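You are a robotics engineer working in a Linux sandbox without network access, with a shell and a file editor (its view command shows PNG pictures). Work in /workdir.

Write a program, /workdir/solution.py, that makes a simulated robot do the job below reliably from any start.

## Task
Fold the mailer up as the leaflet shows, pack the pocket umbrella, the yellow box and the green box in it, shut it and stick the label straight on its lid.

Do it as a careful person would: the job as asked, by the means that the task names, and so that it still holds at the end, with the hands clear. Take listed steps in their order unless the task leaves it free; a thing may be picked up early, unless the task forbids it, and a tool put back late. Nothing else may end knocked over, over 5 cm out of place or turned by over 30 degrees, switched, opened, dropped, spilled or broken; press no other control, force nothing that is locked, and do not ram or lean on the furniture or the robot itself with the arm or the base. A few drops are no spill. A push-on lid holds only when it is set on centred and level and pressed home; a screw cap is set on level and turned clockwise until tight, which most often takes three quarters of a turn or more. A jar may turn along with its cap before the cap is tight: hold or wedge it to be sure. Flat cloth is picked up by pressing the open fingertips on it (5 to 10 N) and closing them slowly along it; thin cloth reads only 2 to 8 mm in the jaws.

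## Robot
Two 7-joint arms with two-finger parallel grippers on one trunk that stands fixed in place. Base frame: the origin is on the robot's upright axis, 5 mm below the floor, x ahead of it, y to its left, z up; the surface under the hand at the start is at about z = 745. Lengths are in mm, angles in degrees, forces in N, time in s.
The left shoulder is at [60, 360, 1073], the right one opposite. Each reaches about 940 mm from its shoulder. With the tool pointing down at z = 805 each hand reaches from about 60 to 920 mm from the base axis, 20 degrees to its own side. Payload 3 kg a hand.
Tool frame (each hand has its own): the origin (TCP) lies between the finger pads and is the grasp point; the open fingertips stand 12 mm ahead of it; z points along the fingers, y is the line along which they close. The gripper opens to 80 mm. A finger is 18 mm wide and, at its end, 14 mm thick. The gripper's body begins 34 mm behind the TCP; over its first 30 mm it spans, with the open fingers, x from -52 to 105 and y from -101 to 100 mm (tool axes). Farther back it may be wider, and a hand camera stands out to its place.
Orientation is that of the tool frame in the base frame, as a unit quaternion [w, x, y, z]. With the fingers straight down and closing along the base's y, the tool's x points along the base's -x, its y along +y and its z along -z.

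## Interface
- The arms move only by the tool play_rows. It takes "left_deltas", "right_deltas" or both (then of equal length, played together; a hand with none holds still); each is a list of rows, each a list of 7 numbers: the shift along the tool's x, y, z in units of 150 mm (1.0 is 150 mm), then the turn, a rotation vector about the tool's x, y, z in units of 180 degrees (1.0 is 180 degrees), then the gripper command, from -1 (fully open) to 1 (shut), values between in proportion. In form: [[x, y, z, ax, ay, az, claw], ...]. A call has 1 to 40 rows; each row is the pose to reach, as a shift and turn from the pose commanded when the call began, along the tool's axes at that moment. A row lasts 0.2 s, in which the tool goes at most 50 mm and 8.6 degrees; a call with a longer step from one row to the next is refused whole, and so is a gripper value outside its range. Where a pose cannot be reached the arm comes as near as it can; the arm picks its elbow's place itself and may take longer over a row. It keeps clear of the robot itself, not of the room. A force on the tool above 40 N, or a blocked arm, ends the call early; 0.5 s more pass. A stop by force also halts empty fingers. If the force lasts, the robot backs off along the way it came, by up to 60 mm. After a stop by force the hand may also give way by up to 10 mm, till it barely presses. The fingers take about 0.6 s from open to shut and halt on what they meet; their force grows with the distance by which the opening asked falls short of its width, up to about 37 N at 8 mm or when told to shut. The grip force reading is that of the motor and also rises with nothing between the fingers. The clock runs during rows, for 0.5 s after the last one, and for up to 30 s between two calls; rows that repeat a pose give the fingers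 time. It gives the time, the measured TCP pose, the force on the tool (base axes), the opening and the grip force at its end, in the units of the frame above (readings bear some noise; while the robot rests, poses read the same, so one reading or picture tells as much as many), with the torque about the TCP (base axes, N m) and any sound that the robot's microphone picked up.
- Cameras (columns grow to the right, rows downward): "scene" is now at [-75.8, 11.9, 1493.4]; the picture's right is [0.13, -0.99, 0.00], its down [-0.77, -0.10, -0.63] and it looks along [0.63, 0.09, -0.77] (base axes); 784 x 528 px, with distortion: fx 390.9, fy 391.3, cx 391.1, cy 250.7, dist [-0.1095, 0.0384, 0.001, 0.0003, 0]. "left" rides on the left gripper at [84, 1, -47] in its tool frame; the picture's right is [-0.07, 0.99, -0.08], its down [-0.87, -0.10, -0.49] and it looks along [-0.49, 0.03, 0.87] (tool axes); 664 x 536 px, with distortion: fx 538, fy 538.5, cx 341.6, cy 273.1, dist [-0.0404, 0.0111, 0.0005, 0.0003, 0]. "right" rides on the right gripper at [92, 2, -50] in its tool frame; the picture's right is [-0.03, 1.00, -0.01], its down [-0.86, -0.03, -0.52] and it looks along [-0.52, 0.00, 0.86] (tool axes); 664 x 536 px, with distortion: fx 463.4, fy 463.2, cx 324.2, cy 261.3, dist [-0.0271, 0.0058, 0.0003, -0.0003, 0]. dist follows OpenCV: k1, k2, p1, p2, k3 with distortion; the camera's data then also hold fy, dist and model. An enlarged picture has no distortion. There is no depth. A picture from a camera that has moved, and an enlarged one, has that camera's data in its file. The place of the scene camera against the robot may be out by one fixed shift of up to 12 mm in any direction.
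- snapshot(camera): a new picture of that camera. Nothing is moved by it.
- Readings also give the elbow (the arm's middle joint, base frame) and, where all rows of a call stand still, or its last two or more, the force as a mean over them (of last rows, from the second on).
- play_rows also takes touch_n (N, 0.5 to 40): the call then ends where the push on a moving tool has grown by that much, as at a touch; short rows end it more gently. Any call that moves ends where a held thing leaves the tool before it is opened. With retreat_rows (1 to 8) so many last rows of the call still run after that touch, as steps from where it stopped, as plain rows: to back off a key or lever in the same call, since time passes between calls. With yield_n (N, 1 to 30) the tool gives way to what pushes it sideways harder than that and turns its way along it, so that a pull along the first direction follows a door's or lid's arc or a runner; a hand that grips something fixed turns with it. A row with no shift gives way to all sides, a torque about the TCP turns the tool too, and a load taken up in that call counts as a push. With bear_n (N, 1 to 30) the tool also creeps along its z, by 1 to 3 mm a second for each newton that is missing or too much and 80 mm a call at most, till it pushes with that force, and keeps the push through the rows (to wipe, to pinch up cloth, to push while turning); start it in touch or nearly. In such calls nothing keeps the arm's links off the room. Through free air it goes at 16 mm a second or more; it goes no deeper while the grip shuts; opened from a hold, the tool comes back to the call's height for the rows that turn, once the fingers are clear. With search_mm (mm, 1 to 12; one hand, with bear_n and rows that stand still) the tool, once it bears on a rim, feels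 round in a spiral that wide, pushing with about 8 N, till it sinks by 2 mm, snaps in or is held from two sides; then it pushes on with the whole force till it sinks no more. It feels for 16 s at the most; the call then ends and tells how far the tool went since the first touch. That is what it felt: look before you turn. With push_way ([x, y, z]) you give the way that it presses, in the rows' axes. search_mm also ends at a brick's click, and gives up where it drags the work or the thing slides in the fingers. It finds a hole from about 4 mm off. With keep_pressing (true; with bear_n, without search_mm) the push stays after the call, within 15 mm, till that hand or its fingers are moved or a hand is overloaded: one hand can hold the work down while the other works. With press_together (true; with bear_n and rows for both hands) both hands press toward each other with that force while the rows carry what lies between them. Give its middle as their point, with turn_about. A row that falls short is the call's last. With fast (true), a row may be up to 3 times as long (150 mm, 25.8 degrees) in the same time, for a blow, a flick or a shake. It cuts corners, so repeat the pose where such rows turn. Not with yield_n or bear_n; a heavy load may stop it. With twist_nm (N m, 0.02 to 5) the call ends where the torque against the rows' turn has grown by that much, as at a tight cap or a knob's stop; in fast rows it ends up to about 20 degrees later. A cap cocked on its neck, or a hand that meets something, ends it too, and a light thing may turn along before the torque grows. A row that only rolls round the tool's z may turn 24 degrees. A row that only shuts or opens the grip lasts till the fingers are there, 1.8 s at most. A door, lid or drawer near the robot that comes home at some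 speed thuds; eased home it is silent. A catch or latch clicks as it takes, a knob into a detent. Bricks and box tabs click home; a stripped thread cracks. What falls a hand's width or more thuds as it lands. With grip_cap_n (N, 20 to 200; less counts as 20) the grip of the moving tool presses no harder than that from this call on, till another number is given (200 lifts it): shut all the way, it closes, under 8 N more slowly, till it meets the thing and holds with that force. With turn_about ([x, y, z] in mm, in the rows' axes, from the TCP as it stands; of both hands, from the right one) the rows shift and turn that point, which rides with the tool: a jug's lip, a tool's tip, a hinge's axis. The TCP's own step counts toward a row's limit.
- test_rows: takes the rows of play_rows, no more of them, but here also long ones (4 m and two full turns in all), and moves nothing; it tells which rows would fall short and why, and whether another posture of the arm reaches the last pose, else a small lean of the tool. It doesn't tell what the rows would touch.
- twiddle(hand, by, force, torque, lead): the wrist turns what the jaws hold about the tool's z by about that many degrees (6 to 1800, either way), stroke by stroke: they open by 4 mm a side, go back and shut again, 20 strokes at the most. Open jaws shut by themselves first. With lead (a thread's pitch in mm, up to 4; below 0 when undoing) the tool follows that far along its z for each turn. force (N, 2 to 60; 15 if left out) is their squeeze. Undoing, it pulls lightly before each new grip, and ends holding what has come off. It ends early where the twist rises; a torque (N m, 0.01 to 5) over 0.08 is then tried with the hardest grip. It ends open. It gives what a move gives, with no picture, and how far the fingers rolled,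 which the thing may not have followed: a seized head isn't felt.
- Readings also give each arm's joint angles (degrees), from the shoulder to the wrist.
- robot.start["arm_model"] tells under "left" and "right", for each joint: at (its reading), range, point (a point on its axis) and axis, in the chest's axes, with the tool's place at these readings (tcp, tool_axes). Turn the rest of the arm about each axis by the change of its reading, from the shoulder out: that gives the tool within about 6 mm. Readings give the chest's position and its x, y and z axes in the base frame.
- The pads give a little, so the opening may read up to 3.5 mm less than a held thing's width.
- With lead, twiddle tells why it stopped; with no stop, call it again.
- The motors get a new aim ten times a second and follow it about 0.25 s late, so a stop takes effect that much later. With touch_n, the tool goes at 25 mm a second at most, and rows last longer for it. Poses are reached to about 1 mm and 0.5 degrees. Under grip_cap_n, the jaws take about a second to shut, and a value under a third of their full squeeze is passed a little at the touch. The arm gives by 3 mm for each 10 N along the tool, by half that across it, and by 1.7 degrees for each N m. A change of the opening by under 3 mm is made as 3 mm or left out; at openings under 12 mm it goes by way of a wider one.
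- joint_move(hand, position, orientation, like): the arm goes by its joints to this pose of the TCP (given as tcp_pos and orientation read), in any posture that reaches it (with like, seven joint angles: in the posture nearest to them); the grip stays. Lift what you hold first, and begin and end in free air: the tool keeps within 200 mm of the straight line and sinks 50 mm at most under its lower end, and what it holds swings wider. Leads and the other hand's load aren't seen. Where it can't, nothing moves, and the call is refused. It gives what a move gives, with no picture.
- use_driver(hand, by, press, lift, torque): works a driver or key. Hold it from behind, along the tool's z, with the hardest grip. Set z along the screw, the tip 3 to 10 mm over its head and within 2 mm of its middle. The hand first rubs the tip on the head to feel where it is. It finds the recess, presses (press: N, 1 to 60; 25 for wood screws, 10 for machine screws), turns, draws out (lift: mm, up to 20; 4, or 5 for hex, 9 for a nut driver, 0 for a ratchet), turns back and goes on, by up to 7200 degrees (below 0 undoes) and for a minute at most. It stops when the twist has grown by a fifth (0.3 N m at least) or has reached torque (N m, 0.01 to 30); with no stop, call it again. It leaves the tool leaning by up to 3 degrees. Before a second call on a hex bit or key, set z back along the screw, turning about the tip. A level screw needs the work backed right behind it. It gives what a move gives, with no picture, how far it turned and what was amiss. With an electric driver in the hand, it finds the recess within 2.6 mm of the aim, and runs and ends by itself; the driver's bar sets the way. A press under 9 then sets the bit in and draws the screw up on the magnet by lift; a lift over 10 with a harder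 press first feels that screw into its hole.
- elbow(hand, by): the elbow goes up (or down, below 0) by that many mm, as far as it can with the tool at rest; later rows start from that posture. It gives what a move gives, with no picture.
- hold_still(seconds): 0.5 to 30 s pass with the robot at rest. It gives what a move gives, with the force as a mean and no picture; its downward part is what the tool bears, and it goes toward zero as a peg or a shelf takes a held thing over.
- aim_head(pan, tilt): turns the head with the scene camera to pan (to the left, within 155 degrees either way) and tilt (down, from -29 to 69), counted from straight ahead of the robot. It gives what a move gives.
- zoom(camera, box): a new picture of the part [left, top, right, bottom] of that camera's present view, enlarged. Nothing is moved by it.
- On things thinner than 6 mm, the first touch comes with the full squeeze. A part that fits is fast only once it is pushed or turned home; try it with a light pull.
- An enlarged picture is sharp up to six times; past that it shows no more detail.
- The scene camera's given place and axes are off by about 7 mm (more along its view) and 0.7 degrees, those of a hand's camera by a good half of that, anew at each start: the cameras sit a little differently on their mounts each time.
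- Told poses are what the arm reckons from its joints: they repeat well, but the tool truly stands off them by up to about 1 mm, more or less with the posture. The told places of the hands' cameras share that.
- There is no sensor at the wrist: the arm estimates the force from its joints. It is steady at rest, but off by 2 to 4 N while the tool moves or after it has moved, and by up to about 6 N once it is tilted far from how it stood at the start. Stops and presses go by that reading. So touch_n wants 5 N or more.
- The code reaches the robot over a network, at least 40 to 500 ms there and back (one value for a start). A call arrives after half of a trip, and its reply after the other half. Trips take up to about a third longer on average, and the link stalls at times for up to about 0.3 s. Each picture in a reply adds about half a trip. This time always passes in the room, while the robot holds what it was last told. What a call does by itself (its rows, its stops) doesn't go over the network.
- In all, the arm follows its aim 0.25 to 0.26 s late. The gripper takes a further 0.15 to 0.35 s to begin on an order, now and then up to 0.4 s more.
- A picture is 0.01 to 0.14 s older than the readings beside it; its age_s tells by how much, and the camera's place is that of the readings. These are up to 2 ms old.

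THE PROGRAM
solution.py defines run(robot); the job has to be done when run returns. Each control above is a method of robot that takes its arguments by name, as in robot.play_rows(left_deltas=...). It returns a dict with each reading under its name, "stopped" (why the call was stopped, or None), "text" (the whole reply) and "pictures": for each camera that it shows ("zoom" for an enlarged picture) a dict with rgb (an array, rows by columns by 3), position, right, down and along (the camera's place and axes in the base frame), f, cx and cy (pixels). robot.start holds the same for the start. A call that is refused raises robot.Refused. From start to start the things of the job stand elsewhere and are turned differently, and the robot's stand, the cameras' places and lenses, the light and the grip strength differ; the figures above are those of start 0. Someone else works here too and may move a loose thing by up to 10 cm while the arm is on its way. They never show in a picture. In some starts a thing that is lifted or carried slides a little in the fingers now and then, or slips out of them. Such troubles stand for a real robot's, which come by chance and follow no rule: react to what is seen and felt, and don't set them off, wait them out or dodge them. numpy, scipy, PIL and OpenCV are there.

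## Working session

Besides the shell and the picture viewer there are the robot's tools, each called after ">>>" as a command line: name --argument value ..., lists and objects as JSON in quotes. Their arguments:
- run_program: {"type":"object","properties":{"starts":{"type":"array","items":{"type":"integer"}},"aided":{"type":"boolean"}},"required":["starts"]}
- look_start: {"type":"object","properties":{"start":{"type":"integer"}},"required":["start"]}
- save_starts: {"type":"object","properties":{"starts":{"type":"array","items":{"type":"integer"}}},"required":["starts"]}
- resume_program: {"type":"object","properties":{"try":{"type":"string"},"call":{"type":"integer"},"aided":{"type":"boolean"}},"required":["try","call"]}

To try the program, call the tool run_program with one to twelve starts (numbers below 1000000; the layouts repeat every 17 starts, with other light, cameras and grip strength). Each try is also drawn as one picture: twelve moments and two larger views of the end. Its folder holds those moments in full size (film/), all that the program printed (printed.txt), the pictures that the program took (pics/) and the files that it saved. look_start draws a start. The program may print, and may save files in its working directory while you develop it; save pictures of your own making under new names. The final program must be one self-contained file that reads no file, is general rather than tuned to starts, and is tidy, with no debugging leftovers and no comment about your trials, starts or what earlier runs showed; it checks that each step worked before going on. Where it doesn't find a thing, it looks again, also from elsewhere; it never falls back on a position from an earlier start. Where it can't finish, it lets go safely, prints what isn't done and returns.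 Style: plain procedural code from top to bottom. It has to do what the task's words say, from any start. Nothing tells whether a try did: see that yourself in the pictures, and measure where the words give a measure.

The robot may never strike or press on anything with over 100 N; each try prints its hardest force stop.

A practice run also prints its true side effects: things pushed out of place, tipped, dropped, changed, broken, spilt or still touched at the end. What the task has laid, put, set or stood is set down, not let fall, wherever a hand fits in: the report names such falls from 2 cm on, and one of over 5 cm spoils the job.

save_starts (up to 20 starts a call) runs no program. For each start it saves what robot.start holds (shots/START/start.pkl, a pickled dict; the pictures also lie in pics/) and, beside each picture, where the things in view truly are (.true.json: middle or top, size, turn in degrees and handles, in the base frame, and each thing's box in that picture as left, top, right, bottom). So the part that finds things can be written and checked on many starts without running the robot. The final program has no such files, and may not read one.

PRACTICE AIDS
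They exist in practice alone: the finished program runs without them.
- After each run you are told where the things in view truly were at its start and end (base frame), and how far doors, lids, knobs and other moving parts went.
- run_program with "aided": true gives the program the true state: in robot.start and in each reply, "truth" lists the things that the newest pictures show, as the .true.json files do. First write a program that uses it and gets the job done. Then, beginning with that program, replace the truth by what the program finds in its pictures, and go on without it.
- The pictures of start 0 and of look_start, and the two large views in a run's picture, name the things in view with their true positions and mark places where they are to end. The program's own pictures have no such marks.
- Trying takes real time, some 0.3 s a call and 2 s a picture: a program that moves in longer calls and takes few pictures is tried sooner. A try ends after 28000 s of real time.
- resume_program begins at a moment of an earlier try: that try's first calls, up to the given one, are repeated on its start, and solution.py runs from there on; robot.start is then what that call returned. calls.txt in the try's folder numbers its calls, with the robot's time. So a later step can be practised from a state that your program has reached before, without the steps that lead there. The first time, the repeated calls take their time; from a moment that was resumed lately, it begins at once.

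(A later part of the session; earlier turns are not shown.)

```bash
cd /workdir && cat src/60_pack.py src/70_shut.py src/80_label.py src/90_job.py
```

```text
# ---------------------------------------------------------------- packing

def in_tray(hand, v, w, lean):
    """The fingertips on the mailer's middle line, closing along it, the wrist leant to the front."""
    return state["box"] @ tip(leaning(270 + 90 * SIDE[hand], 0, -lean), np.array([10 * SIDE[hand], v, w]))


def bring(hand, name, camera):
    """Carries the held item to the tray's front corner, clear of the lid."""
    v, w = (inv(state["box"]) @ aim(hand))[1:3, 3]
    beside = at(hand, 270, min(v, 0), w, camera)
    move(hand, lift_over(hand, name, beside) + [at(hand, 220, -55, 100, camera)], 25)


def pack_umbrella(hand):
    """Lays the umbrella in the tray, which bends the lid back, and pushes it to the back wall."""
    take_front_wall(OTHER[hand], 40)
    width = take(hand, "pocket umbrella", True)
    bring(hand, "pocket umbrella", 360)
    move(hand, in_tray(hand, -50, 85, 8))
    move(hand, [in_tray(hand, 10, 76, 8), in_tray(hand, 10, 22, 5)], 10)
    see("umb")
    jaws(hand, width + 7)
    move(hand, [in_tray(hand, 10, 50, 8), (in_tray(hand, -10, 70, 8), 40)], 10)
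    jaws(hand, 0)
    move(hand, [in_tray(hand, *key) for key in ((-29, 45, 0), (-29, 25, 0), (-23, 21, 0), (44 - width, 21, 4))], 4)
    glide(hand, [in_tray(hand, -25, 50, 8), in_tray(hand, -50, 100, 8), at(hand, 230, -60, 115, 360)], 20)
    leave_front_wall(OTHER[hand])
    see("umb")


def pack_box(hand, name, side):
    """Lays a small box in a front corner of the tray."""
    length = take(hand, name, True)
    slant = leaning(270, -15 * side)
    over = [state["box"] @ tip(slant, np.array([side * u, -28, w]), side * length / 2) for u, w in
            ((68 - length, 85), (76 - length, 40), (78 - length, 15))]
    bring(hand, name, 300)
    move(hand, over[0])
    go({hand: over[1:]}, 5, touch_n=15)
    jaws(hand, length + 6)
    glide(hand, over[1::-1] + [at(hand, 230, -60, 115, 300)], 20)
    see("box")


def left_behind(name):
    """Whether an item still shows on the table near its last place."""
    found = fit_thing([look("scene")], name, state["things"][name][0][:3, 3])
    return found and clearance(state["box"], TRAY_ZONE, found[0][None, :3, 3])[0] > 10


def pack():
    for attempt in range(10):
        withdraw(*HANDS)
        inside = locate_mailer({**TRAY, "lid": -15}, ["lid"])[1]
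        for name in inside:
            if name in state["things"] and not left_behind(name):
                del state["things"][name]
        missing = [name for name in ITEMS if name in state["things"]]
        if not missing:
            items()
            return
        name = missing[0]
        hand = nearest_hand(find(name)[0])
        taken = [np.sign(inside[other]) for other in ITEMS[1:] if other in inside and other not in missing]
        try:
            cost, _, way = best_grasp(hand, name, True)
            if grasp_room(name, way) < 6 or cost > 150 and room_for(name, state["things"][name][0], False) < -10:
                park(name, False)
            elif name == "pocket umbrella":
                pack_umbrella(hand)
            else:
                pack_box(hand, name, -(taken + [SIDE[hand]])[0])
        except Trouble as trouble:
            print(f"Trying again: {trouble}.")
            let_go()
    raise Trouble(f"the {name} could not be packed")


# ---------------------------------------------------------------- shutting the lid

def lid_frame(angle):
    """On the lid's crease: x along it, y out of the lid's outer face, z along the lid."""
    return state["box"] @ pose([0, HALF_DEPTH, WALL + 1.5], rot(X, angle))


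def wing_frame(hand, angle, lid):
    return lid_frame(lid) @ pose([SIDE[hand] * WING_HINGE, 0, 0], rot(Z, -SIDE[hand] * angle))


def flap_frame(angle, lid):
    return lid_frame(lid) @ pose([0, 0, LID], rot(X, angle))


def on_wing(hand, angle, lid):
    side = SIDE[hand]
    return wing_frame(hand, angle, lid) @ pose([side * 44, 0, 66], leaning(270 + side * 90, side * 52))


def on_flap(angle, lid):
    return flap_frame(angle, lid) @ pose([70, 0, 39], leaning(180, 60))


def crease_flap(lid):
    take_front_wall("left", 40)
    grasp = on_flap(0, lid)
    ready("right", 220)
    glide("right", [(at("right", 260, 40, 260, 180, 45), 40), back(grasp, 90), back(grasp, 40)])
    move("right", grasp, 12)
    jaws("right", 0, grip_cap_n=200)
    move("right", [on_flap(*key) for key in np.linspace((0, lid), (115, lid), 24)])
    move("right", [on_flap(angle, lid) for angle in range(110, 59, -5)])
    jaws("right", 30)
    glide("right", [back(aim("right"), 60), at("right", 260, 20, 230, 220, 20)])
    leave_front_wall("left")


def crease_wings(lid):
    for hand in HANDS:
        ready(hand, 360)
    both({hand: [(back(on_wing(hand, 0, lid), 90), 40), back(on_wing(hand, 0, lid), 45)] for hand in HANDS}, 30)
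    both({hand: on_wing(hand, 0, lid) for hand in HANDS}, 12)
    both({hand: (aim(hand), 0) for hand in HANDS})
    keys = [(0, 0, lid), (35, 35, -27), (120, 35, -27), (47, 47, -27), (47, 120, -27), (35, 35, -27)]
    for first, second in zip(keys, keys[1:]):
        both({hand: [on_wing(hand, key[index], key[2]) for key in np.linspace(first, second, 13)[1:]]
              for index, hand in enumerate(HANDS)}, 20, 8)
    both({hand: (aim(hand), 60) for hand in HANDS})
    both({hand: [up(back(aim(hand), 35), 20), at(hand, 230, 0, 190, 300, 20)] for hand in HANDS})


def round_wing(hand, lid, slope, along=73, slant=27, out=0, behind=0):
    """The shut fingers behind the lid and the palm on the wing's corner, slanting so that it holds the tray back."""
    side = SIDE[hand]
    fingers = np.array([-side * cos(20) * cos(slant), cos(20) * sin(slant), -sin(20)])
    place = carry(lid_frame(lid), [side * (92 + out), 1.5 + behind, along])
    return tip(lid_frame(slope)[:3, :3] @ axes(fingers, Z), place, -13 * side, -9, -5), 0


def drawn(waypoint, distance):
    return back(waypoint[0], distance), waypoint[1]


def lower_by_wings(lid):
    """Folds the wings in and creases the lid so far down that it keeps them inside the walls."""
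    for hand in HANDS:
        ready(hand, 240)
    both({hand: [at(hand, 220, 90, 190, 220, 35), round_wing(hand, lid, lid + 6, out=60, behind=30)] for hand in HANDS})
    both({hand: round_wing(hand, lid, lid + 6, behind=12) for hand in HANDS}, 8)
    see('fork', state['box'])
    keys = [*np.linspace((lid, lid + 6), (14, 20), 6), (22, 20, 67), (30, 19, 63), (37, 15, 62, 24), (42, 12, 62, 10),
            (48, 15, 62, -3), (58, 20, 62, -3), (68, 25, 62, -3), (75, 30, 62, -3)]
    both({hand: [round_wing(hand, *key) for key in keys] for hand in HANDS}, 10)
    see('lower', state["box"])
    both({hand: [round_wing(hand, 58, 20, 62, -3), round_wing(hand, 30, 15, 62, -3), at(hand, 220, 50, 170, 240, 35)]
          for hand in HANDS})


def round_hinge(lid, clear=0):
    """One fingertip on the lid and the other behind the back wall."""
    front = carry(inv(state["box"]) @ lid_frame(lid), [-35, 1.5, 62])
    rear = np.array([-35, HALF_DEPTH + 1.5 + clear, 45])
    fingers = cos(30) * unit(np.cross(rear - front, X)) + sin(30) * X
    return state["box"] @ tip(axes(fingers, -X), (front + rear) / 2, 0, 8), min(norm(rear - front), 80)


def before_flap(flap, lid, radius=36, clear=0):
    place = carry(flap_frame(flap, lid), [-25, 1.5 + clear, radius])
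    return tip(state["box"][:3, :3] @ leaning(270, 0, -20), place, 0, -8), 50


def tuck_flap(lid):
    """Guides the flap behind the front wall and presses the lid down. Tells whether it went all the way."""
    ready("left", 300)
    ready("right", 270)
    glide("left", [at("left", 150, 70, 200, 330, 20), drawn(round_hinge(lid, 10), 40)])
    move("left", [round_hinge(lid, 10), round_hinge(57)], 6)
    glide("right", [at("right", 120, -70, 200, 290, 20), before_flap(55, 56, 36, 50)])
    move("right", [before_flap(flap, 57) for flap in range(50, 116, 5)], 6)
    see('tuck')
    keys = ((113, 60, 36), (111, 64, 35), (108, 68, 32), (104, 72, 28), (100, 76, 22))
    both({"left": [round_hinge(key[1]) for key in keys], "right": [before_flap(*key) for key in keys]}, 4)
    see('tuck')
    glide("right", [before_flap(100, 76, 18, 20), at("right", 40, -85, 110, 290, 15, -12)])
    move("left", [round_hinge(lid) for lid in (80, 84, 88)], 4)
    glide("right", (at("right", 30, -50, 95, 310, 25, -10), 20))
    go({"right": at("right", 30, -50, 66, 310, 25, -10)}, 5, touch_n=20)
    home = (inv(state["box"]) @ measured("right"))[2, 3] < 80
    glide("right", [up(aim("right"), 40), at("right", 230, -60, 150, 270)])
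    glide("left", [back(aim("left"), 60), at("left", 230, 0, 150, 330)])
    return home


def lid_angle(folds):
    folds = locate_mailer({**TRAY, **folds}, ["lid"])[0]
    return folds["lid"] + folds["back wall"] - 90


def shut():
    creased = {"flap": 57, "left wing": 50, "right wing": 50}
    withdraw(*HANDS)
    lid = lid_angle({"lid": -25})
    crease_flap(lid)
    crease_wings(lid)
    withdraw(*HANDS)
    lower_by_wings(lid_angle({**creased, "lid": lid}))
    withdraw(*HANDS)
    for attempt in range(3):
        home = tuck_flap(lid_angle({**SHUT, "lid": 45, "flap": 57}))
        withdraw(*HANDS)
        showing = locate_mailer(SHUT)[1]
        if home and not showing:
            return
    raise Trouble("the lid did not stay shut")


# ---------------------------------------------------------------- the label

LABEL_SPOT = pose([25, 0, 60])
# Rows of lean, out, height. The left hand reaches across the lid, so it has to stand steeper.
LAYING = {"right": [(52, 5, 32), (52, 10, 23), (52, 13, 15), (52, 40, 17), (52, 75, 60)],
          "left": [(39, -2, 35), (34, 6, 24), (29, 11, 15), (29, 40, 17), (29, 75, 60)]}


def on_label(hand, lean, out=16, height=0):
    """The pinch on the label's free corner from the hand's own side, in the label's frame."""
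    return tip(leaning(270, SIDE[hand] * lean), np.array([SIDE[hand] * out, -38, height]))


def peel_label():
    """Lifts the label off the feeder, and tells with which hand."""
    withdraw(*HANDS)
    feeder = find("label feeder")
    views = [look_at(feeder[0][:3, 3] + 60 * Z, 130)]
    label = label_on_feeder(views, feeder)[0]
    hand = min(HANDS, key=lambda hand: strain(hand, wrist(label @ on_label(hand, 58))) - 20 * SIDE[hand])
    swing(hand, above(hand, label @ pose(-20 * Y, leaning(270)), 120))
    jaws(hand, 80)
    label, share = label_on_feeder(views + [look(hand)], feeder)
    check_label(label, share)
    if share < 0.3:
        raise Trouble("the label was not found on its feeder")
    grasp = label @ on_label(hand, 58)
    glide(hand, [(up(back(grasp, 45), 60), 30), back(grasp, 45) @ pose(-8 * SIDE[hand] * Y)])
    move(hand, grasp, 5)
    jaws(hand, 0, grip_cap_n=200)
    move(hand, up(grasp, 50), 4)
    move(hand, up(grasp, 100), 10)
    return hand


def fetch_label():
    """Brings the label over the lid. Tells which hand holds it, and how that hand is set off from its planned pinch."""
    for attempt in range(3):
        hand = peel_label()
        move(hand, [state["box"] @ LABEL_SPOT @ on_label(hand, 52, 5, height) for height in (110, 60)], 25)
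        ready(OTHER[hand], 360)
        glide(OTHER[hand], (at(OTHER[hand], 85 - 25 * SIDE[hand], 0, 150, 360, 22), 80))
        planned = about(-38 * Y, X, 2) @ up(on_label(hand, 94), 2)
        view = look(OTHER[hand])
        label, share = fit_label([view], aim(hand) @ inv(planned), [5, 5, 0, 5])
        keep('held', [view]); log('held', round(share, 2), flat_numbers(planned @ inv(aim(hand)) @ label))
        if share > 0.3:
            return hand, inv(label @ planned) @ aim(hand)
    raise Trouble("the label did not come along")


def dab(hand, tool):
    move(hand, up(tool, 9))
    feel(hand, tool, 8)


def lay_label():
    """One hand lowers the label's edge on the lid, and the other pins it there while the first lets go."""
    hand, offset = fetch_label()
    other, side, spot = OTHER[hand], SIDE[hand], state["box"] @ LABEL_SPOT
    path = [spot @ on_label(hand, *key) @ offset for key in LAYING[hand]]
    pinning = spot @ tip(leaning(270 - 90 * side, 10 - 32 * side), np.array([-25 * side, 15, 0]), 0, 8)
    move(hand, path[:3], 3)
    glide(other, (up(pinning, 30), 0))
    dab(other, pinning)
    bear(other, 12)
    jaws(hand, 10)
    move(hand, path[3], 4)
    glide(hand, [path[4], at(hand, 230, -60, 170)])
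    withdraw(hand)
    glide(other, [up(pinning, 30), at(other, 0, 0, 170, 360)])


def label_on_lid():
    """The label's pose, seen from above by the left hand."""
    glide("left", (at("left", 0, 0, 170, 360), 80))
    view = look("left")
    label, share = fit_label([view], state["box"] @ LABEL_SPOT, [10, 10, 0, 5])
    keep('laid', [view]); check_label(label, share)
    if share < 0.5:
        raise Trouble("the label does not lie on the lid")
    return label


def press_label():
    withdraw("right")
    label = label_on_lid()
    jaws("left", 0)
    for u in (-20, 0, 20):
        for v in (0, -31, 31):
            dab("left", label @ tip(leaning(180), np.array([u, v, 0])))
            move("left", up(aim("left"), 12))
    skew = gap(label_on_lid(), state["box"])[1]
    withdraw(*HANDS)
    if skew > 5:
        raise Trouble(f"the label sits {skew:.0f} degrees askew")


# ---------------------------------------------------------------- the job

def survey():
    withdraw(*HANDS)
    calibrate()
    check_box("cal")
    for name in SIZES:
        find(name)
    feeder = state["things"]["label feeder"]
    state["label"] = label_on_feeder([look_at(feeder[0][:3, 3] + 60 * Z, 130)], feeder)[0]
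    plan_work()


def run(robot):
    steps = [(survey, "find the things"), (clear_room, "make room"), (turn_blank, "turn the blank"),
             (raise_walls, "raise the front and back walls"), (fold_all_ears, "fold the ears in"),
             (fold_right_side, "fold the right side"), (fold_left_side, "fold the left side"),
             (pack, "pack the items"), (shut, "shut the lid"),
             (lay_label, "lay the label on the lid"), (press_label, "press the label on")]
    begin(robot)
    for index, (step, _) in enumerate(steps):
        try:
            step()
        except (Trouble, robot.Refused) as trouble:
            print(f"Stopped: {trouble}. Not done: {', '.join(name for _, name in steps[index:])}.")
            let_go()
            return
    print("The mailer is folded, packed, shut and labelled.")
```

```bash
cd /workdir && cat src/20_camera.py src/22_mailer.py src/24_things.py
```

```text
# ---------------------------------------------------------------- pictures

def view_of(picture, camera):
    """A picture with its camera's pose, corrected as far as the camera is calibrated."""
    told = pose(picture["position"], axes(picture["along"], np.array(picture["right"], float)))
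    distortion = picture.get("dist")
    return {"camera": camera, "told": told, "pose": told @ state["mount"][camera],
            "focal": np.array([picture["f"], picture.get("fy") or picture["f"]]),
            "centre": np.array([picture["cx"], picture["cy"]]),
            "distortion": np.zeros(5) if distortion is None else np.array(distortion, float),
            "tone": np.log(picture["rgb"].astype(np.float32) + 6)}


def look(camera):
    return view_of(state["robot"].snapshot(camera=camera)["pictures"][camera], camera)


def look_at(place, radius):
    """An enlarged picture of the scene camera."""
    whole = dict(state["scene"], pose=state["scene"]["told"] @ state["mount"]["scene"])
    size = np.array(whole["tone"].shape[1::-1])
    half = np.minimum(whole["focal"] * radius / carry(inv(whole["pose"]), place)[2] * [1.2, 1], size / 2 - 1)
    middle = np.clip(project(whole, place), half, size - 1 - half)
    box = [int(edge) for edge in np.r_[middle - half, middle + half]]
    return view_of(state["robot"].zoom(camera="scene", box=box)["pictures"]["zoom"], "scene")


def project(view, points):
    local = carry(inv(view["pose"]), points)
    x, y = np.moveaxis(np.clip(local[..., :2] / np.maximum(local[..., 2:], 1), -2, 2), -1, 0)
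    k1, k2, p1, p2, k3 = view["distortion"]
    square = np.minimum(x * x + y * y, 2.5)
    radial = 1 + square * (k1 + square * (k2 + square * k3))
    bent = [x * radial + 2 * p1 * x * y + p2 * (square + 2 * x * x), y * radial + 2 * p2 * x * y + p1 * (square + 2 * y * y)]
    return np.stack(bent, -1) * view["focal"] + view["centre"]


def on_level(view, pixels, height):
    """Where the pixels' rays meet a level plane."""
    flat = (np.reshape(pixels, (-1, 1, 2)) - view["centre"]) / view["focal"]
    flat = cv2.undistortPoints(flat, np.eye(3), view["distortion"])[:, 0]
    rays = np.c_[flat, np.ones(len(flat))] @ view["pose"][:3, :3].T
    eye = view["pose"][:3, 3]
    return eye + rays * (height - eye[2]) / np.minimum(rays[:, 2:], -0.01)


def in_picture(view, pixels, border=2):
    return np.all((pixels >= border) & (pixels < np.array(view["tone"].shape[1::-1]) - 1 - border), -1)


def sample(view, image, points):
    """The image's values at a grid of points in space, and whether the picture holds them."""
    pixels = project(view, points).astype(np.float32)
    return cv2.remap(image, pixels, None, cv2.INTER_LINEAR, borderMode=cv2.BORDER_REPLICATE), in_picture(view, pixels)


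def blurred(image, width):
    return cv2.GaussianBlur(image, (0, 0), width)


def warmth(view):
    """High on cardboard, low on the table, whatever the light."""
    return blurred(view["tone"] @ np.float32([0.7, 0.3, -1]), 0.8)


def brightness(view):
    return blurred(view["tone"].mean(2), 0.6)


def flat_pose(x, y, z, turn):
    return pose([x, y, z], rot(Z, turn))


def flat_numbers(frame):
    return np.r_[frame[:3, 3], heading(frame[:3, 0])]


def nudge(numbers):
    """A small motion: a shift and a rotation vector in degrees."""
    return pose(numbers[:3], Rotation.from_rotvec(np.radians(numbers[3:])).as_matrix())


def along_outline(corners, spacing, margin=0):
    """Points on an anticlockwise outline, and its outward normals there."""
    corners = np.c_[corners, np.zeros(len(corners))]
    points, normals = [], []
    for first, second in zip(corners, np.roll(corners, -1, 0)):
        length = norm(second - first)
        count = int(round((length - 2 * margin) / spacing))
        for index in range(count):
            points.append(first + unit(second - first) * (length / 2 + spacing * (index - (count - 1) / 2)))
            normals.append(np.cross(unit(second - first), Z))
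    return np.array(points), np.array(normals)


def find_edges(view, image, points, normals, reach):
    """Where the image falls most steeply along each normal: the pixels, and the size of each fall."""
    scale = np.median(norm(project(view, points + normals) - project(view, points), axis=1))
    count = int(2 * reach * scale) + 6
    offsets = np.arange(-count, count + 1) / (2 * scale)
    lines = points[:, None] + offsets[:, None] * normals[:, None]
    aside = np.cross(normals, unit(view["pose"][:3, 3] - points.mean(0)))[:, None] / scale
    values = np.mean([sample(view, image, lines + step * aside)[0] for step in (-2, -1, 0, 1, 2)], 0)
    falls = -gaussian_filter1d(values, 2, axis=1, order=1)[:, 4:-4] * 7
    rows, best = np.arange(len(points)), falls[:, 1:-1].argmax(1) + 1
    before, peak, after = (falls[rows, best + step] for step in (-1, 0, 1))
    shift = np.clip((after - before) / np.maximum(4 * peak - 2 * before - 2 * after, 1e-9), -1, 1)
    pixels = project(view, points + normals * (offsets[best + 4] + shift / (2 * scale))[:, None])
    return pixels, peak * (peak > np.maximum(before, after)) * in_picture(view, pixels, 4)


def misfit(view, points, normals, pixels):
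    """How far the pixels lie beyond the points along their normals, in mm."""
    start = project(view, points)
    outward = project(view, points + normals) - start
    return np.sum((pixels - start) * outward, 1) / np.maximum(np.sum(outward ** 2, 1), 1e-6)


# ---------------------------------------------------------------- seeing the mailer
# The mailer's frame: u to the right, v toward the lid, w up, from the table under the bottom panel's middle.

CARD, HALF_DEPTH, HALF_WIDTH, WALL, LID, WING_HINGE = 3.0, 61.6, 103.3, 58.0, 119.4, 91.7
BLANK_MIDDLE = np.array([0, 45, 0])


def rectangle(left, right, near, far):
    return np.array([(left, near), (right, near), (right, far), (left, far)], float)


def list_panels():
    """Each panel's parent, a point and the axis of its crease, and its outline in the flat blank."""
    flap = [(87.5, 239), (87.5, 269.5), (84.5, 280.5), (76.5, 288), (66, 291)]
    ear = [(100, 65), (157.7, 65), (157.7, 101.5), (133, 115.5), (100, 117.5)]
    wing = [(92, 123), (100, 123), (111, 128.5), (119, 136), (126.5, 146), (134.5, 159), (141, 172), (141, 215), (92, 233)]
    panels = {"bottom": ("table", (0, 0), X, rectangle(-HALF_WIDTH, HALF_WIDTH, -HALF_DEPTH, HALF_DEPTH)),
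              "front wall": ("bottom", (0, -HALF_DEPTH), -X, rectangle(-100, 100, -119.8, -HALF_DEPTH)),
              "back wall": ("bottom", (0, HALF_DEPTH), X, rectangle(-100, 100, HALF_DEPTH, 119.6)),
              "lid": ("back wall", (0, 119.6), X, rectangle(-93, 93, 119.6, 239)),
              "flap": ("lid", (0, 239), X, np.array(flap + [(-u, v) for u, v in flap[::-1]]))}
    for hand, side in SIDE.items():
        for name, parent, crease, outline in (
                ("front ear", "front wall", 100, [(u, -v) for u, v in ear[::-1]]), ("back ear", "back wall", 100, ear),
                ("wing", "lid", WING_HINGE, wing), ("outer wall", "bottom", HALF_WIDTH, rectangle(HALF_WIDTH, 161.5, -63.3, 63.3)),
                ("wall top", hand + " outer wall", 161.3, rectangle(161.3, 168, -59.5, 59.5)),
                ("inner wall", hand + " wall top", 168, [(168, -59.5), (224.5, -56.3), (224.5, 56.3), (168, 59.5)])):
            panels[f"{hand} {name}"] = parent, (side * crease, 0), -side * Y, (np.array(outline) * [side, 1])[::side]
    return panels


PANELS = list_panels()
EARS_IN = {**{name: 81 for name in PANELS if "ear" in name}, "front wall": 87, "back wall": 48}
TRAY = {name: 90 if name.startswith(HANDS) else 88 for name in PANELS if "wall" in name or "ear" in name}
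RIGHT_SIDE_UP = {**EARS_IN, **{name: angle for name, angle in TRAY.items() if "left" not in name}}
SHUT = {**TRAY, "lid": 92, "flap": 90, "left wing": 90, "right wing": 90}
RIMS = {name: along_outline(panel[3], 5, 1.5) for name, panel in PANELS.items()}


def panel_frames(frame, folds):
    """The frames of the panels' middle planes."""
    frames = {"table": frame @ pose(CARD / 2 * Z)}
    for name, (parent, crease, axis, _) in PANELS.items():
        frames[name] = frames[parent] @ about([*crease, 0], axis, folds[name]) if name in folds else frames[parent]
    return frames


def rims(view, frames):
    """Points on all panels' edges, and the directions in which the camera sees past them."""
    points = np.vstack([carry(frames[name], rim[0]) for name, rim in RIMS.items()])
    normals = np.vstack([rim[1] @ frames[name][:3, :3].T for name, rim in RIMS.items()])
    faces = np.vstack([np.tile(frames[name][:3, 2], (len(rim[0]), 1)) for name, rim in RIMS.items()])
    outward = np.cross(np.cross(faces, normals), points - view["pose"][:3, 3])
    outward *= (np.copysign(1, np.sum(outward * normals, 1)) / norm(outward, axis=1))[:, None]
    return points + faces * np.copysign(CARD / 2, np.sum(outward * faces, 1))[:, None], outward


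def on_silhouette(view, frames):
    covered = np.zeros(view["tone"].shape[:2], np.uint8)
    for name, (*_, outline) in PANELS.items():
        corners = project(view, carry(frames[name], np.c_[outline, np.zeros(len(outline))]))
        cv2.fillPoly(covered, [np.round(corners).astype(np.int32)], 1)
    points, outward = rims(view, frames)
    hidden, seen = sample(view, covered, points + outward * [[[4]], [[7]]])
    return seen.all(0) & ~hidden.any(0)


def mailer_edges(view, frames, reach):
    """Which rim points show against the background, at which pixels, and how many should."""
    expected = np.flatnonzero(on_silhouette(view, frames))
    if len(expected) < 10:
        raise Trouble("the mailer is out of view")
    points, outward = rims(view, frames)
    pixels, falls = find_edges(view, warmth(view), points[expected], outward[expected], reach)
    return expected[falls > 0.04], pixels[falls > 0.04], len(expected)


def rim_misfit(view, frames, edges):
    points, outward = rims(view, frames)
    return misfit(view, points[edges[0]], outward[edges[0]], edges[1])


def fit_mailer(views, frame, freedom, folds={}, loose=(), reaches=(14, 8, 4, 3)):
    """Fits the mailer's pose, within a freedom in mm and degrees, and its loose folds.

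    Also gives the share of the silhouette that then fits."""
    def unpack(numbers):
        return frame @ nudge(numbers[:6] * freedom), {**folds, **{name: folds.get(name, 0) + 20 * change
                                                                  for name, change in zip(loose, numbers[6:])}}

    def errors(numbers):
        frames = panel_frames(*unpack(numbers))
        return np.concatenate([rim_misfit(view, frames, found) for view, found in zip(views, edges)])

    numbers = np.zeros(6 + len(loose))
    for reach in reaches:
        edges = [mailer_edges(view, panel_frames(*unpack(numbers)), reach) for view in views]
        numbers = least_squares(lambda trial: np.r_[errors(trial), trial], numbers, loss="cauchy", f_scale=reach / 4,
                                max_nfev=15).x
    return *unpack(numbers), np.sum(abs(errors(numbers)) < 1.5) / sum(found[2] for found in edges)


def from_above(view, image, frame, xs, ys):
    return sample(view, image, carry(frame, np.stack(np.broadcast_arrays(xs[:, None], ys, 0), -1)))


def search_blank(view, height):
    """The flat blank's rough pose: where its outline agrees best with the picture's edges."""
    xs, ys = np.arange(100, 1100, 4.0), np.arange(-700, 700, 4.0)
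    image, seen = from_above(view, warmth(view), pose(height * Z), xs, ys)
    slope = np.stack(np.gradient(blurred(image, 1.2)), -1) * seen[..., None]
    slope /= np.hypot(norm(slope, axis=2), 0.02)[..., None]
    found = []
    for turn in range(0, 360, 4):
        shape = np.zeros((135, 135), np.float32)
        for *_, outline in PANELS.values():
            cells = (outline - BLANK_MIDDLE[:2]) @ rot(Z, turn)[:2, :2].T / 4 + 67
            cv2.fillPoly(shape, [np.round(cells[:, ::-1]).astype(np.int32)], 1)
        _, score, _, (column, row) = cv2.minMaxLoc(cv2.matchTemplate(slope, np.stack(np.gradient(shape), -1), cv2.TM_CCORR))
        found.append((score, xs[row + 67], ys[column + 67], height, turn))
    return flat_pose(*max(found)[1:]) @ pose(-BLANK_MIDDLE)


def fit_cameras(views, frame, height_doubt):
    """Fits the cameras' mounts and the flat blank's pose to several views of it."""
    edges = [mailer_edges(view, panel_frames(fit_mailer([view], frame, [15, 15, 15, 1, 1, 3], reaches=(25, 14, 8, 4))[0], {}), 3)
             for view in views]
    doubt = {"scene": [10, 10, 14, 0.7, 0.7, 0.7], "left": [4, 4, 4, 0.4, 0.4, 0.4], "right": [4, 4, 4, 0.4, 0.4, 0.4]}

    def unpack(numbers):
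        mounts = {camera: nudge(part * doubt[camera]) for camera, part in zip(doubt, numbers[4:].reshape(3, 6))}
        return frame @ flat_pose(*numbers[:4] * [30, 30, height_doubt, 3]), mounts

    def errors(numbers):
        blank, mounts = unpack(numbers)
        return np.concatenate([rim_misfit(dict(view, pose=view["told"] @ mounts[view["camera"]]), panel_frames(blank, {}), found)
                               for view, found in zip(views, edges)] + [numbers / 4] * 64)

    frame, state["mount"] = unpack(least_squares(errors, np.zeros(22), loss="soft_l1", max_nfev=30).x)
    return frame


# ---------------------------------------------------------------- seeing the table and what stands on it

ITEMS = ("pocket umbrella", "yellow box", "green box")
SIZES = {"pocket umbrella": (145, 43, 25), "yellow box": (62, 36, 22), "green box": (70, 37, 24), "label feeder": (119, 107, 73)}
LABEL = rectangle(-30, 30, -45, 45)
TABLE = rectangle(4, 590, -595, 595)


def find_table(view, near):
    """The table's frame: the middle of its front edge, x inward."""
    def falls(turn):
        image, seen = from_above(view, view["tone"][..., 2].copy(), flat_pose(*near, turn), xs, ys)
        return [np.clip(slope, -0.3, 0.3) * seen for slope in np.gradient(blurred(image, 0.7))]

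    xs, ys = np.arange(-450, 300, 2.0), np.arange(-900, 900, 2.0)
    turn = max(np.arange(-20, 20, 0.5), key=lambda turn: falls(turn)[0][:, 200:700].sum(1).max())
    inward, leftward = falls(turn)
    front = inward[:, 200:700].sum(1).argmax()
    ends = np.mean(np.clip(blurred(leftward, 1.5), -0.03, 0.03)[front + 5:front + 220], 0)
    return flat_pose(*near, turn) @ pose([xs[front], ys[np.argmax(ends[:300] - ends[600:]) + 300], 0])


def region(view, frame, outline):
    """The part of a picture that shows a level outline."""
    mask = np.zeros(view["tone"].shape[:2], np.uint8)
    return cv2.fillPoly(mask, [np.round(project(view, carry(frame, along_outline(outline, 10)[0]))).astype(np.int32)], 1) > 0


def table_top(view):
    return region(view, state["table"], TABLE)


def table_tint(view):
    """The colour that the bare table has in this camera."""
    tones = view["tone"][table_top(view)]
    tint = np.median(tones[tones[:, 2] > np.percentile(tones[:, 2], 40)], 0)
    return tint - tint.mean()


def colour_of(view, name):
    """How much each pixel looks like this thing; 1 is about half way from the table's colour to the thing's."""
    red, green, blue = np.moveaxis(blurred(view["tone"], 0.8) - state["tint"][view["camera"]], 2, 0)
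    if name == "yellow box":
        return ((red + green) / 2 - blue) / 0.52
    if name == "green box":
        return (green - red) / 0.29 * (green > blue - 0.05)
    return (blue - red + 0.6 * (np.percentile(green[table_top(view)], 70) - green)) / 0.5


def patches(view, name, level):
    """The convex outlines, in pixels, of the patches on the table that have this thing's colour."""
    top = table_top(view)
    if not top.any():
        return []
    coloured = cv2.morphologyEx(((colour_of(view, name) > level) & top).astype(np.uint8), cv2.MORPH_OPEN, np.ones((3, 3)))
    joined = cv2.morphologyEx(coloured, cv2.MORPH_CLOSE, np.ones((5, 5)))
    return [cv2.convexHull(contour)[:, 0] for contour in cv2.findContours(joined, cv2.RETR_EXTERNAL, cv2.CHAIN_APPROX_SIMPLE)[0]]


def blob_of(view, name, level, near):
    """The patch that has this thing's size as well, or None."""
    blobs = []
    for hull in patches(view, name, level):
        middle = on_level(view, hull.mean(0), state["table"][2, 3])[0]
        model = project(view, middle + solid(name, SIZES[name])).astype(np.float32)
        ratio = (cv2.contourArea(hull) + 1) / (cv2.contourArea(cv2.convexHull(model)) + 1)
        if 0.5 < ratio < 1.8 and in_picture(view, hull).all() and (near is None or norm(middle - near) < 150):
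            blobs.append((abs(np.log(ratio)), hull))
    return min(blobs, key=lambda blob: blob[0])[1] if blobs else None


def lies_there(view, name):
    """Whether a close picture, which may hold only part of an item, shows it where it is thought to lie."""
    place, (length, width, height) = state["things"][name]
    inset = along_outline(rectangle(8 - length / 2, length / 2 - 8, 13 - width / 2, width / 2 - 13), 4)[0] + height * Z
    pixels = project(view, carry(place, inset))
    pixels = pixels[in_picture(view, pixels, 6)].tolist()
    return any(sum(cv2.pointPolygonTest(hull, pixel, False) > 0 for pixel in pixels) >= 0.9 * len(pixels)
               for hull in patches(view, name, 0.8))


def solid(name, size):
    """Points whose convex hull is the thing."""
    section = [(-1, -1), (-1, 1), (1, -1), (1, 1)]
    if name == "pocket umbrella":
        section = [(y * across, z * high) for y, z in section for across, high in ((1, 0.3), (0.8, 0.8), (0.3, 1))]
    return np.array([(x, y, z + 1) for x in (-1, 1) for y, z in section]) * size / 2


def fit_solid(name, sights):
    """Fits a thing's place, turn and size to its outlines in some views."""
    size, height = np.array(SIZES[name]), state["table"][2, 3]
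    ways = np.array([cos(np.arange(0, 360, 7.5)), sin(np.arange(0, 360, 7.5))])

    def errors(numbers):
        points = carry(flat_pose(*numbers[:2], height, numbers[2]), solid(name, numbers[3:]))
        return np.concatenate([((project(view, points) @ ways).max(0) - (hull @ ways).max(0) - 0.7)
                               * norm(points[0] - view["pose"][:3, 3]) / view["focal"][0] for view, hull in sights]
                              + [50 * (numbers[3:] / size - 1)])

    middle = on_level(sights[0][0], sights[0][1].mean(0), height + size[2] / 2)[0]
    return min((least_squares(errors, np.r_[middle[:2], turn, size], loss="soft_l1", max_nfev=20) for turn in range(0, 180, 45)),
               key=lambda fit: fit.cost)


def fit_thing(views, name, near=None):
    """A thing's pose on the table and its size, from the views that show it whole, or None."""
    found = []
    for level in (1, 0.8, 1.25):
        sights = [(view, hull) for view in views for hull in [blob_of(view, name, level, near)] if hull is not None]
        if sights:
            fit = fit_solid(name, sights)
            found.append((max(np.std(fit.fun) / 3.5, *abs(fit.x[3:] / SIZES[name] - 1) / [0.25, 0.35, 0.45]), *fit.x))
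            if min(found)[0] < 0.5:
                break
    state["debug"] = min(found) if found else None
    if not found or min(found)[0] > 1:
        return None
    _, x, y, turn, *size = min(found)
    return flat_pose(x, y, state["table"][2, 3], turn), np.array(size)


def contents(view):
    """The items that show in the tray's opening, each with how far to the right it lies."""
    rim = up(state["box"], WALL)
    opening, found = region(view, rim, rectangle(-93, 93, -58, 58)), {}
    card = np.percentile(colour_of(view, "yellow box")[opening], 70)
    for name, level, share in zip(ITEMS, (1.3, card + 0.65, 0.9), (0.12, 0.02, 0.02)):
        pixels = np.argwhere(opening & (colour_of(view, name) > level))[:, ::-1]
        if len(pixels) > share * opening.sum():
            found[name] = carry(inv(rim), on_level(view, pixels.mean(0), rim[2, 3]))[0, 0]
    return found


def fit_label(views, frame, freedom):
    """Fits the label's pose to its edges against what it lies on. Also gives the share of them that fit."""
    def errors(numbers):
        trial = frame @ flat_pose(*numbers * freedom)
        return np.concatenate([misfit(view, carry(trial, points), normals @ trial[:3, :3].T, pixels)[falls > 0.15]
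                               for view, (pixels, falls) in zip(views, edges)])

    points, normals = along_outline(LABEL, 3, 2)
    images = [cv2.morphologyEx(blurred(view["tone"][..., 2], 0.6), cv2.MORPH_CLOSE, np.ones((7, 7))) for view in views]
    numbers = np.zeros(4)
    for reach in (12, 6, 3):
        trial = frame @ flat_pose(*numbers * freedom)
        edges = [find_edges(view, image, carry(trial, points), normals @ trial[:3, :3].T, reach) for view, image in zip(views, images)]
        numbers = least_squares(lambda trial: np.r_[errors(trial), trial], numbers, loss="cauchy", f_scale=reach / 4).x
    return frame @ flat_pose(*numbers * freedom), np.sum(abs(errors(numbers)) < 1) / (len(points) * len(views))


def label_on_feeder(views, feeder):
    """The label's pose: its free end, toward -y, stands out over the feeder's front."""
    tops = [feeder[0] @ flat_pose(0, 0, SIZES["label feeder"][2] + 1.5, turn) for turn in range(0, 360, 90)]
    top = max(tops, key=lambda top: from_above(views[0], brightness(views[0]), top, np.arange(-20, 21), np.arange(-45, -10))[0].mean())
    return fit_label(views, top @ pose(-43 * Y), [10, 10, len(views) - 1, 5])
```

```bash
cd /workdir && cat dev/dbg.py dev/e28.py dev/e37.py dev/mk dev/final dev/lg dev/ed.py; ls; ls runs 2>/dev/null | tail -30
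```

```text
# ======== debug
import pickle, sys
from PIL import Image
LOG=open('log.txt','w')
def log(*a): LOG.write(' '.join(map(str,a))+'\n'); LOG.flush()
np.set_printoptions(precision=1,suppress=True,linewidth=200)
TRUTH={}; DBG={'n':0,'verbose':True,'k':0}
class Spy:
    def __init__(s,r): s.r=r; s.start=r.start; s.Refused=r.Refused
    def __getattr__(s,n):
        def f(**k):
            DBG['n']+=1; r=getattr(s.r,n)(**k); note(r)
            if n in('play_rows','joint_move'): DBG['text']=r['text']
            return r
        return f
def note(r):
    for t in r.get('truth') or []: TRUTH[t['name']]=t
_begin=begin
def begin(robot):
    _begin(Spy(robot)); note(robot.start)
    for h in HANDS:
        if reading(h,'finger_force')>8: state['opening'][h]=0
_go=go
def go(paths,*a,**k):
    goal={h:(p[-1] if isinstance(p,list) else p) for h,p in paths.items()}; goal={h:(g[0] if isinstance(g,tuple) else g) for h,g in goal.items()}
    s=_go(paths,*a,**k); r=state['readings']; f=sys._getframe(1)
    while f.f_code.co_name in('move','glide','jaws','both'): f=f.f_back
    extra=[l[-170:] for l in DBG['text'].split('\n') if not l.startswith(('heard: click','time_s','left_','right_','left joints','right joints','chest','head','stop'))]
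    if (DBG['verbose'] and f.f_code.co_name not in('bear',)) or extra or (s and 'touch_n' not in k):
        log(f" #{DBG['n']} {f.f_code.co_name}",*[f"{h[0]} e{gap(measured(h),goal[h])} F{np.round(reading(h,'wrist_force')).astype(int)} g{r[h+'_grip_width']}"+(str(reading(h,'joint angles').astype(int)) if s or DBG.get('q') else '') for h in paths],(s or '').replace('the force on the tool passed its limit','force')[:50],extra or '')
    return s
def _proj(c,P):
    P=np.asarray(P,float)-c['position']; z=P@c['along']; x=P@c['right']/z; y=P@c['down']/z
    if c.get('dist') is not None:
        k1,k2,p1,p2,k3=c['dist']; r2=x*x+y*y; g=1+r2*(k1+r2*(k2+r2*k3)); x,y=x*g,y*g
    return np.array([c['cx']+c['f']*x,c['cy']+c['f']*y])
SHORT={'front wall':'f','back wall':'b','lid':'lid','tuck flap':'flap','front ear':'fe','back ear':'be','outer wall':'H1','wall top':'H2','inner wall':'H3','lid wing':'w'}
def short(n):
    n=n[7:]
    for s in('left ','right '):
        if n.startswith(s): return SHORT.get(n[len(s):],n)+s[0].upper()
    return SHORT.get(n,n)
def see(name,M=None,half=230,cam='scene'):
    R=state['robot']; M=state['box'] if M is None else M
    if name in DBG.get('skip',()): return
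    if cam=='scene':
        if 'scene' not in DBG: DBG['scene']=R.snapshot(camera='scene')['pictures']['scene']
        c=DBG['scene']; P=M[:3,3]+[0,0,60]; p=_proj(c,P); w=half*c['f']/((P-c['position'])@c['along'])
        r=R.zoom(camera='scene',box=[int(b) for b in(max(0,p[0]-w),max(0,p[1]-w*.67),min(783,p[0]+w),min(527,p[1]+w*.67))])
    else: r=R.snapshot(camera=cam)
    c=list(r['pictures'].values())[0]; DBG['k']+=1; name='%02d%s'%(DBG['k'],name); T=r.get('truth') or []
    log(f"#{DBG['n']} pic",name,' '.join(f"{short(t['name'])}={t['now']:.1f}" for t in sorted(T,key=lambda t:t['name']) if 'now' in t and abs(t['now'])>1.5 and not(DBG.get('late') and 88<t['now']<91 and short(t['name'])[:2] not in('li','fl','wL','wR'))),*[('at',flat_numbers(inv(state['box'])@true_box())[[0,1,3]].round().astype(int).tolist(),t['tilt']) for t in T if t['name']=='mailer'])
    DBG['k']-=1; keep(name[2:],[view_of(c,cam)])
def true_box():
    t=TRUTH['mailer']; return pose([*t['centre'][:2],t['foot_top_z'][0]],rot(Z,t['yaw']))
def ang(n): return TRUTH['mailer '+n]['now']
# ======== experiment
def guard(f):
    def run(robot):
        try: f(robot)
        except Exception as e:
            import traceback; log('EXC',repr(e)[:300],[(t.name,t.lineno) for t in traceback.extract_tb(e.__traceback__)[1:]]); see('exc',state['box'],400)
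    return run
def angles(name,M):
    R=state['robot']; T={}
    for cam in('left','right','scene'):
        for t in R.snapshot(camera=cam).get('truth') or []: T[t['name']]=t
    log(f"#{DBG['n']} ang",name,' '.join(f"{short(n)}={t['now']:.1f}" for n,t in sorted(T.items()) if 'now' in t and abs(t['now'])>1.5 and not(DBG.get('late') and 88<t['now']<91 and short(t['name'])[:2] not in('li','fl','wL','wR'))),[(t['centre'],t['yaw'],t['tilt']) for t in T.values() if t['name']=='mailer'])
def true_item(name):
    t=TRUTH[name]; return pose([*t['centre'][:2],t['foot_top_z'][0]],rot(Z,t['yaw'])),np.array(t['size'])
def items():
    if not TRUTH: return
    M=true_box()
    log('  items',*[f"{n[:6]} {carry(inv(M),TRUTH[n]['centre'])} y{wrap(TRUTH[n]['yaw']-TRUTH['mailer']['yaw'],180):.0f} t{TRUTH[n]['tilt']}" for n in('pocket umbrella','yellow box','green box')])
def keep(name,views):
    DBG['k']+=1
    for i,view in enumerate(views):
        v=dict(view); v['tone']=np.round(np.exp(v['tone'])-6).astype('u1'); v['state']={k:x for k,x in state.items() if k not in('robot','scene')}
        pickle.dump((v,state['readings'],dict(TRUTH)),open('%02d%s%d.view'%(DBG['k'],name,i),'wb')); Image.fromarray(v['tone']).save('%02d%s%d.png'%(DBG['k'],name,i))
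def check_item(name,views):
    if name in TRUTH:
        p,s=state['things'][name]; P,S=true_item(name); e=(p-P)[:2,3]; t=wrap(heading(p[:3,0])-heading(P[:3,0]),180)
        if norm(e)>(8 if name[0]=='p' else 5) or abs(t)>4 or max(abs(s-S))>8.5: keep(name[:5],views); log(f"#{DBG['n']}",name[:6],'err',e,round(t,1),s-S)
def check_box(name,share=0,folds={}):
    if name=='locate' and not DBG.get('loc') and share>.55 and (not TRUTH or max(abs(flat_numbers(inv(true_box())@state['box'])))<3): return
    log(f"#{DBG['n']}",name,flat_numbers(state['box']).round()[[0,1,3]],round(share,2),'err',flat_numbers(inv(true_box())@state['box']) if TRUTH else '',*[f"{k}={v:.0f}/{TRUTH.get('mailer '+k.replace('wing','lid wing').replace('flap','tuck flap'),{}).get('now')}" for k,v in folds.items()])
def check_label(L=None,share=0):
    t=TRUTH.get('label'); T=flat_pose(*t['centre'],t['yaw']) if t else None
    log(f"#{DBG['n']} label",*(['on box',flat_numbers(inv(true_box())@T),t['tilt'],t['foot_top_z']] if t else []),*([round(share,2),'err',flat_numbers(inv(T if t else state['box'])@L)] if L is not None else []))
def dump(name):
    LOG.write(f"[{DBG['n']} {name}] "); LOG.flush(); pickle.dump({k:x for k,x in state.items() if k not in('robot','readings')},open(name+'.state','wb'))
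def restore(run,name):
    import glob; s=pickle.load(open(glob.glob(f'/workdir/runs/{run}*/{name}.state')[0],'rb')); state.update(s)
def steps(*fs):
    for f in fs: f(); dump(f.__name__)
def brief(name,cams=('scene',),want=None):
    T={}
    for cam in cams:
        for t in state['robot'].snapshot(camera=cam).get('truth') or []: T[t['name']]=t
    d={short(n):t['now'] for n,t in sorted(T.items()) if 'now' in t}
    if 'mailer lid' in T and 'b' not in d:
        p=carry(inv(true_box()),T['mailer lid']['centre']); d['b']=np.degrees(np.arctan2(p[2]-1.5,p[1]-61.6))-T['mailer lid']['now']/2
    log(f"#{DBG['n']}",name,' '.join(f"{k}={v:.1f}" for k,v in d.items() if (k in want.split() if want else abs(v)>1.5)),*[h[0]+str(np.round(reading(h,'wrist_force')@state['box'][:3,:3]).astype(int)) for h in HANDS],flat_numbers(inv(state['box'])@true_box())[[0,1,3]].round().astype(int))
ALL='survey clear_room turn_blank raise_walls fold_all_ears fold_right_side fold_left_side pack shut lay_label press_label'.split()
def resume(robot,run,name,**k):
    begin(robot); a=state['aim'],state['opening']; restore(run,name); DBG.update(verbose=False,late=1); DBG.update(k); DBG['n']+=1
    if max(gap(aim(h),a[0][h])[0] for h in HANDS)>12: state['aim'],state['opening']=a
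def rest(name,last=None): steps(*[globals()[n] for n in ALL[ALL.index(name)+1:ALL.index(last)+1 if last else None]])
def print(*a): log('PRINT',*[str(x)[:110] for x in a])
def run(robot):
    begin(robot); DBG.update(verbose=False,late=1,skip=('ramp','slid','ears','roll','rock','shut','lock','wing','umb','box','door','fork','tuck','press','lower','straddle'))
    steps(*[globals()[n] for n in ALL])
def run(robot):
    resume(robot,'123_start110','shut',n=354,verbose=True)
    hand, offset = fetch_label()
    other, side, spot = OTHER[hand], SIDE[hand], state["box"] @ LABEL_SPOT
    path = [spot @ on_label(hand, *key) @ offset for key in LAYING[hand]]
    pinning = spot @ tip(leaning(270 - 90 * side, 10 - 32 * side), np.array([-25 * side, 15, 0]), 0, 8)
    def s():
        see('lab',None,130); see('lab',cam=other); check_label(); log(*[carry(inv(true_box())@measured(h),[0,0,12]) for h in HANDS])
    move(hand, path[:3], 3); s()
    glide(other, (up(pinning, 30), 0))
    dab(other, pinning); s()
    jaws(hand, 10); s()
    move(hand, path[3], 4); s()
    glide(hand, [path[4], at(hand, 230, -60, 170)]); s()
#!/bin/bash
cd /workdir; cat src/*.py dev/dbg.py dev/$1.py > solution.py; echo "run=guard(run)" >> solution.py; python3 -m py_compile solution.py
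#!/usr/bin/env python3
import glob,re
t=''.join(open(f).read() for f in sorted(glob.glob('/workdir/src/*.py')))
t=''.join(l for l in t.splitlines(True) if not re.match(r'\s*(see|log|keep|items|check_item|check_box|check_label|brief)\(|\s*state\["debug"\]',l))
t=re.sub(r'\n( +)else:\n(?!\1 )','\n',t)
open('/workdir/solution.py','w').write(t); compile(t,'solution.py','exec')
#!/bin/bash
n=$1; [ -z "$n" ] && n=$(ls /workdir/runs | sort | tail -1 | cut -d_ -f1)
for d in /workdir/runs/$n*; do echo $d; cut -c1-${W:-330} $d/log.txt | grep -E "${G:-.}" | tail -${T:-400}; done
def sub(p,*pairs):
    import glob; p=glob.glob('/workdir/src/'+p+'*')[0] if p[0].isdigit() else '/workdir/'+p
    s=open(p).read()
    for a,b in zip(pairs[::2],pairs[1::2]):
        assert a in s,(p,a[:60]); s=s.replace(a,b)
    open(p,'w').write(s)
def fn(p,name,text):
    import glob,re; p=glob.glob('/workdir/src/'+p+'*')[0] if p[0].isdigit() else '/workdir/'+p
    s=open(p).read(); m=re.search(r'^def '+name+r'\(.*?(?=\n\n\n|\n\Z)',s,re.S|re.M); assert m,name
    text=text.strip('\n'); open(p,'w').write(s[:m.start()]+text+s[m.end():] if text else s[:m.start()-3]+s[m.end():])
__pycache__
dev
pics
runs
shots
solution.py
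src
start0
121_start11
121_start16
121_start4
121_start8
122_start8
123_start102
123_start106
123_start107
123_start108
123_start110
123_start112
123_start113
123_start115
124_start110
125_start120
125_start121
125_start122
125_start124
125_start126
125_start128
125_start131
125_start132
126_start140
126_start142
126_start144
126_start146
126_start148
126_start150
126_start151
126_start152
```

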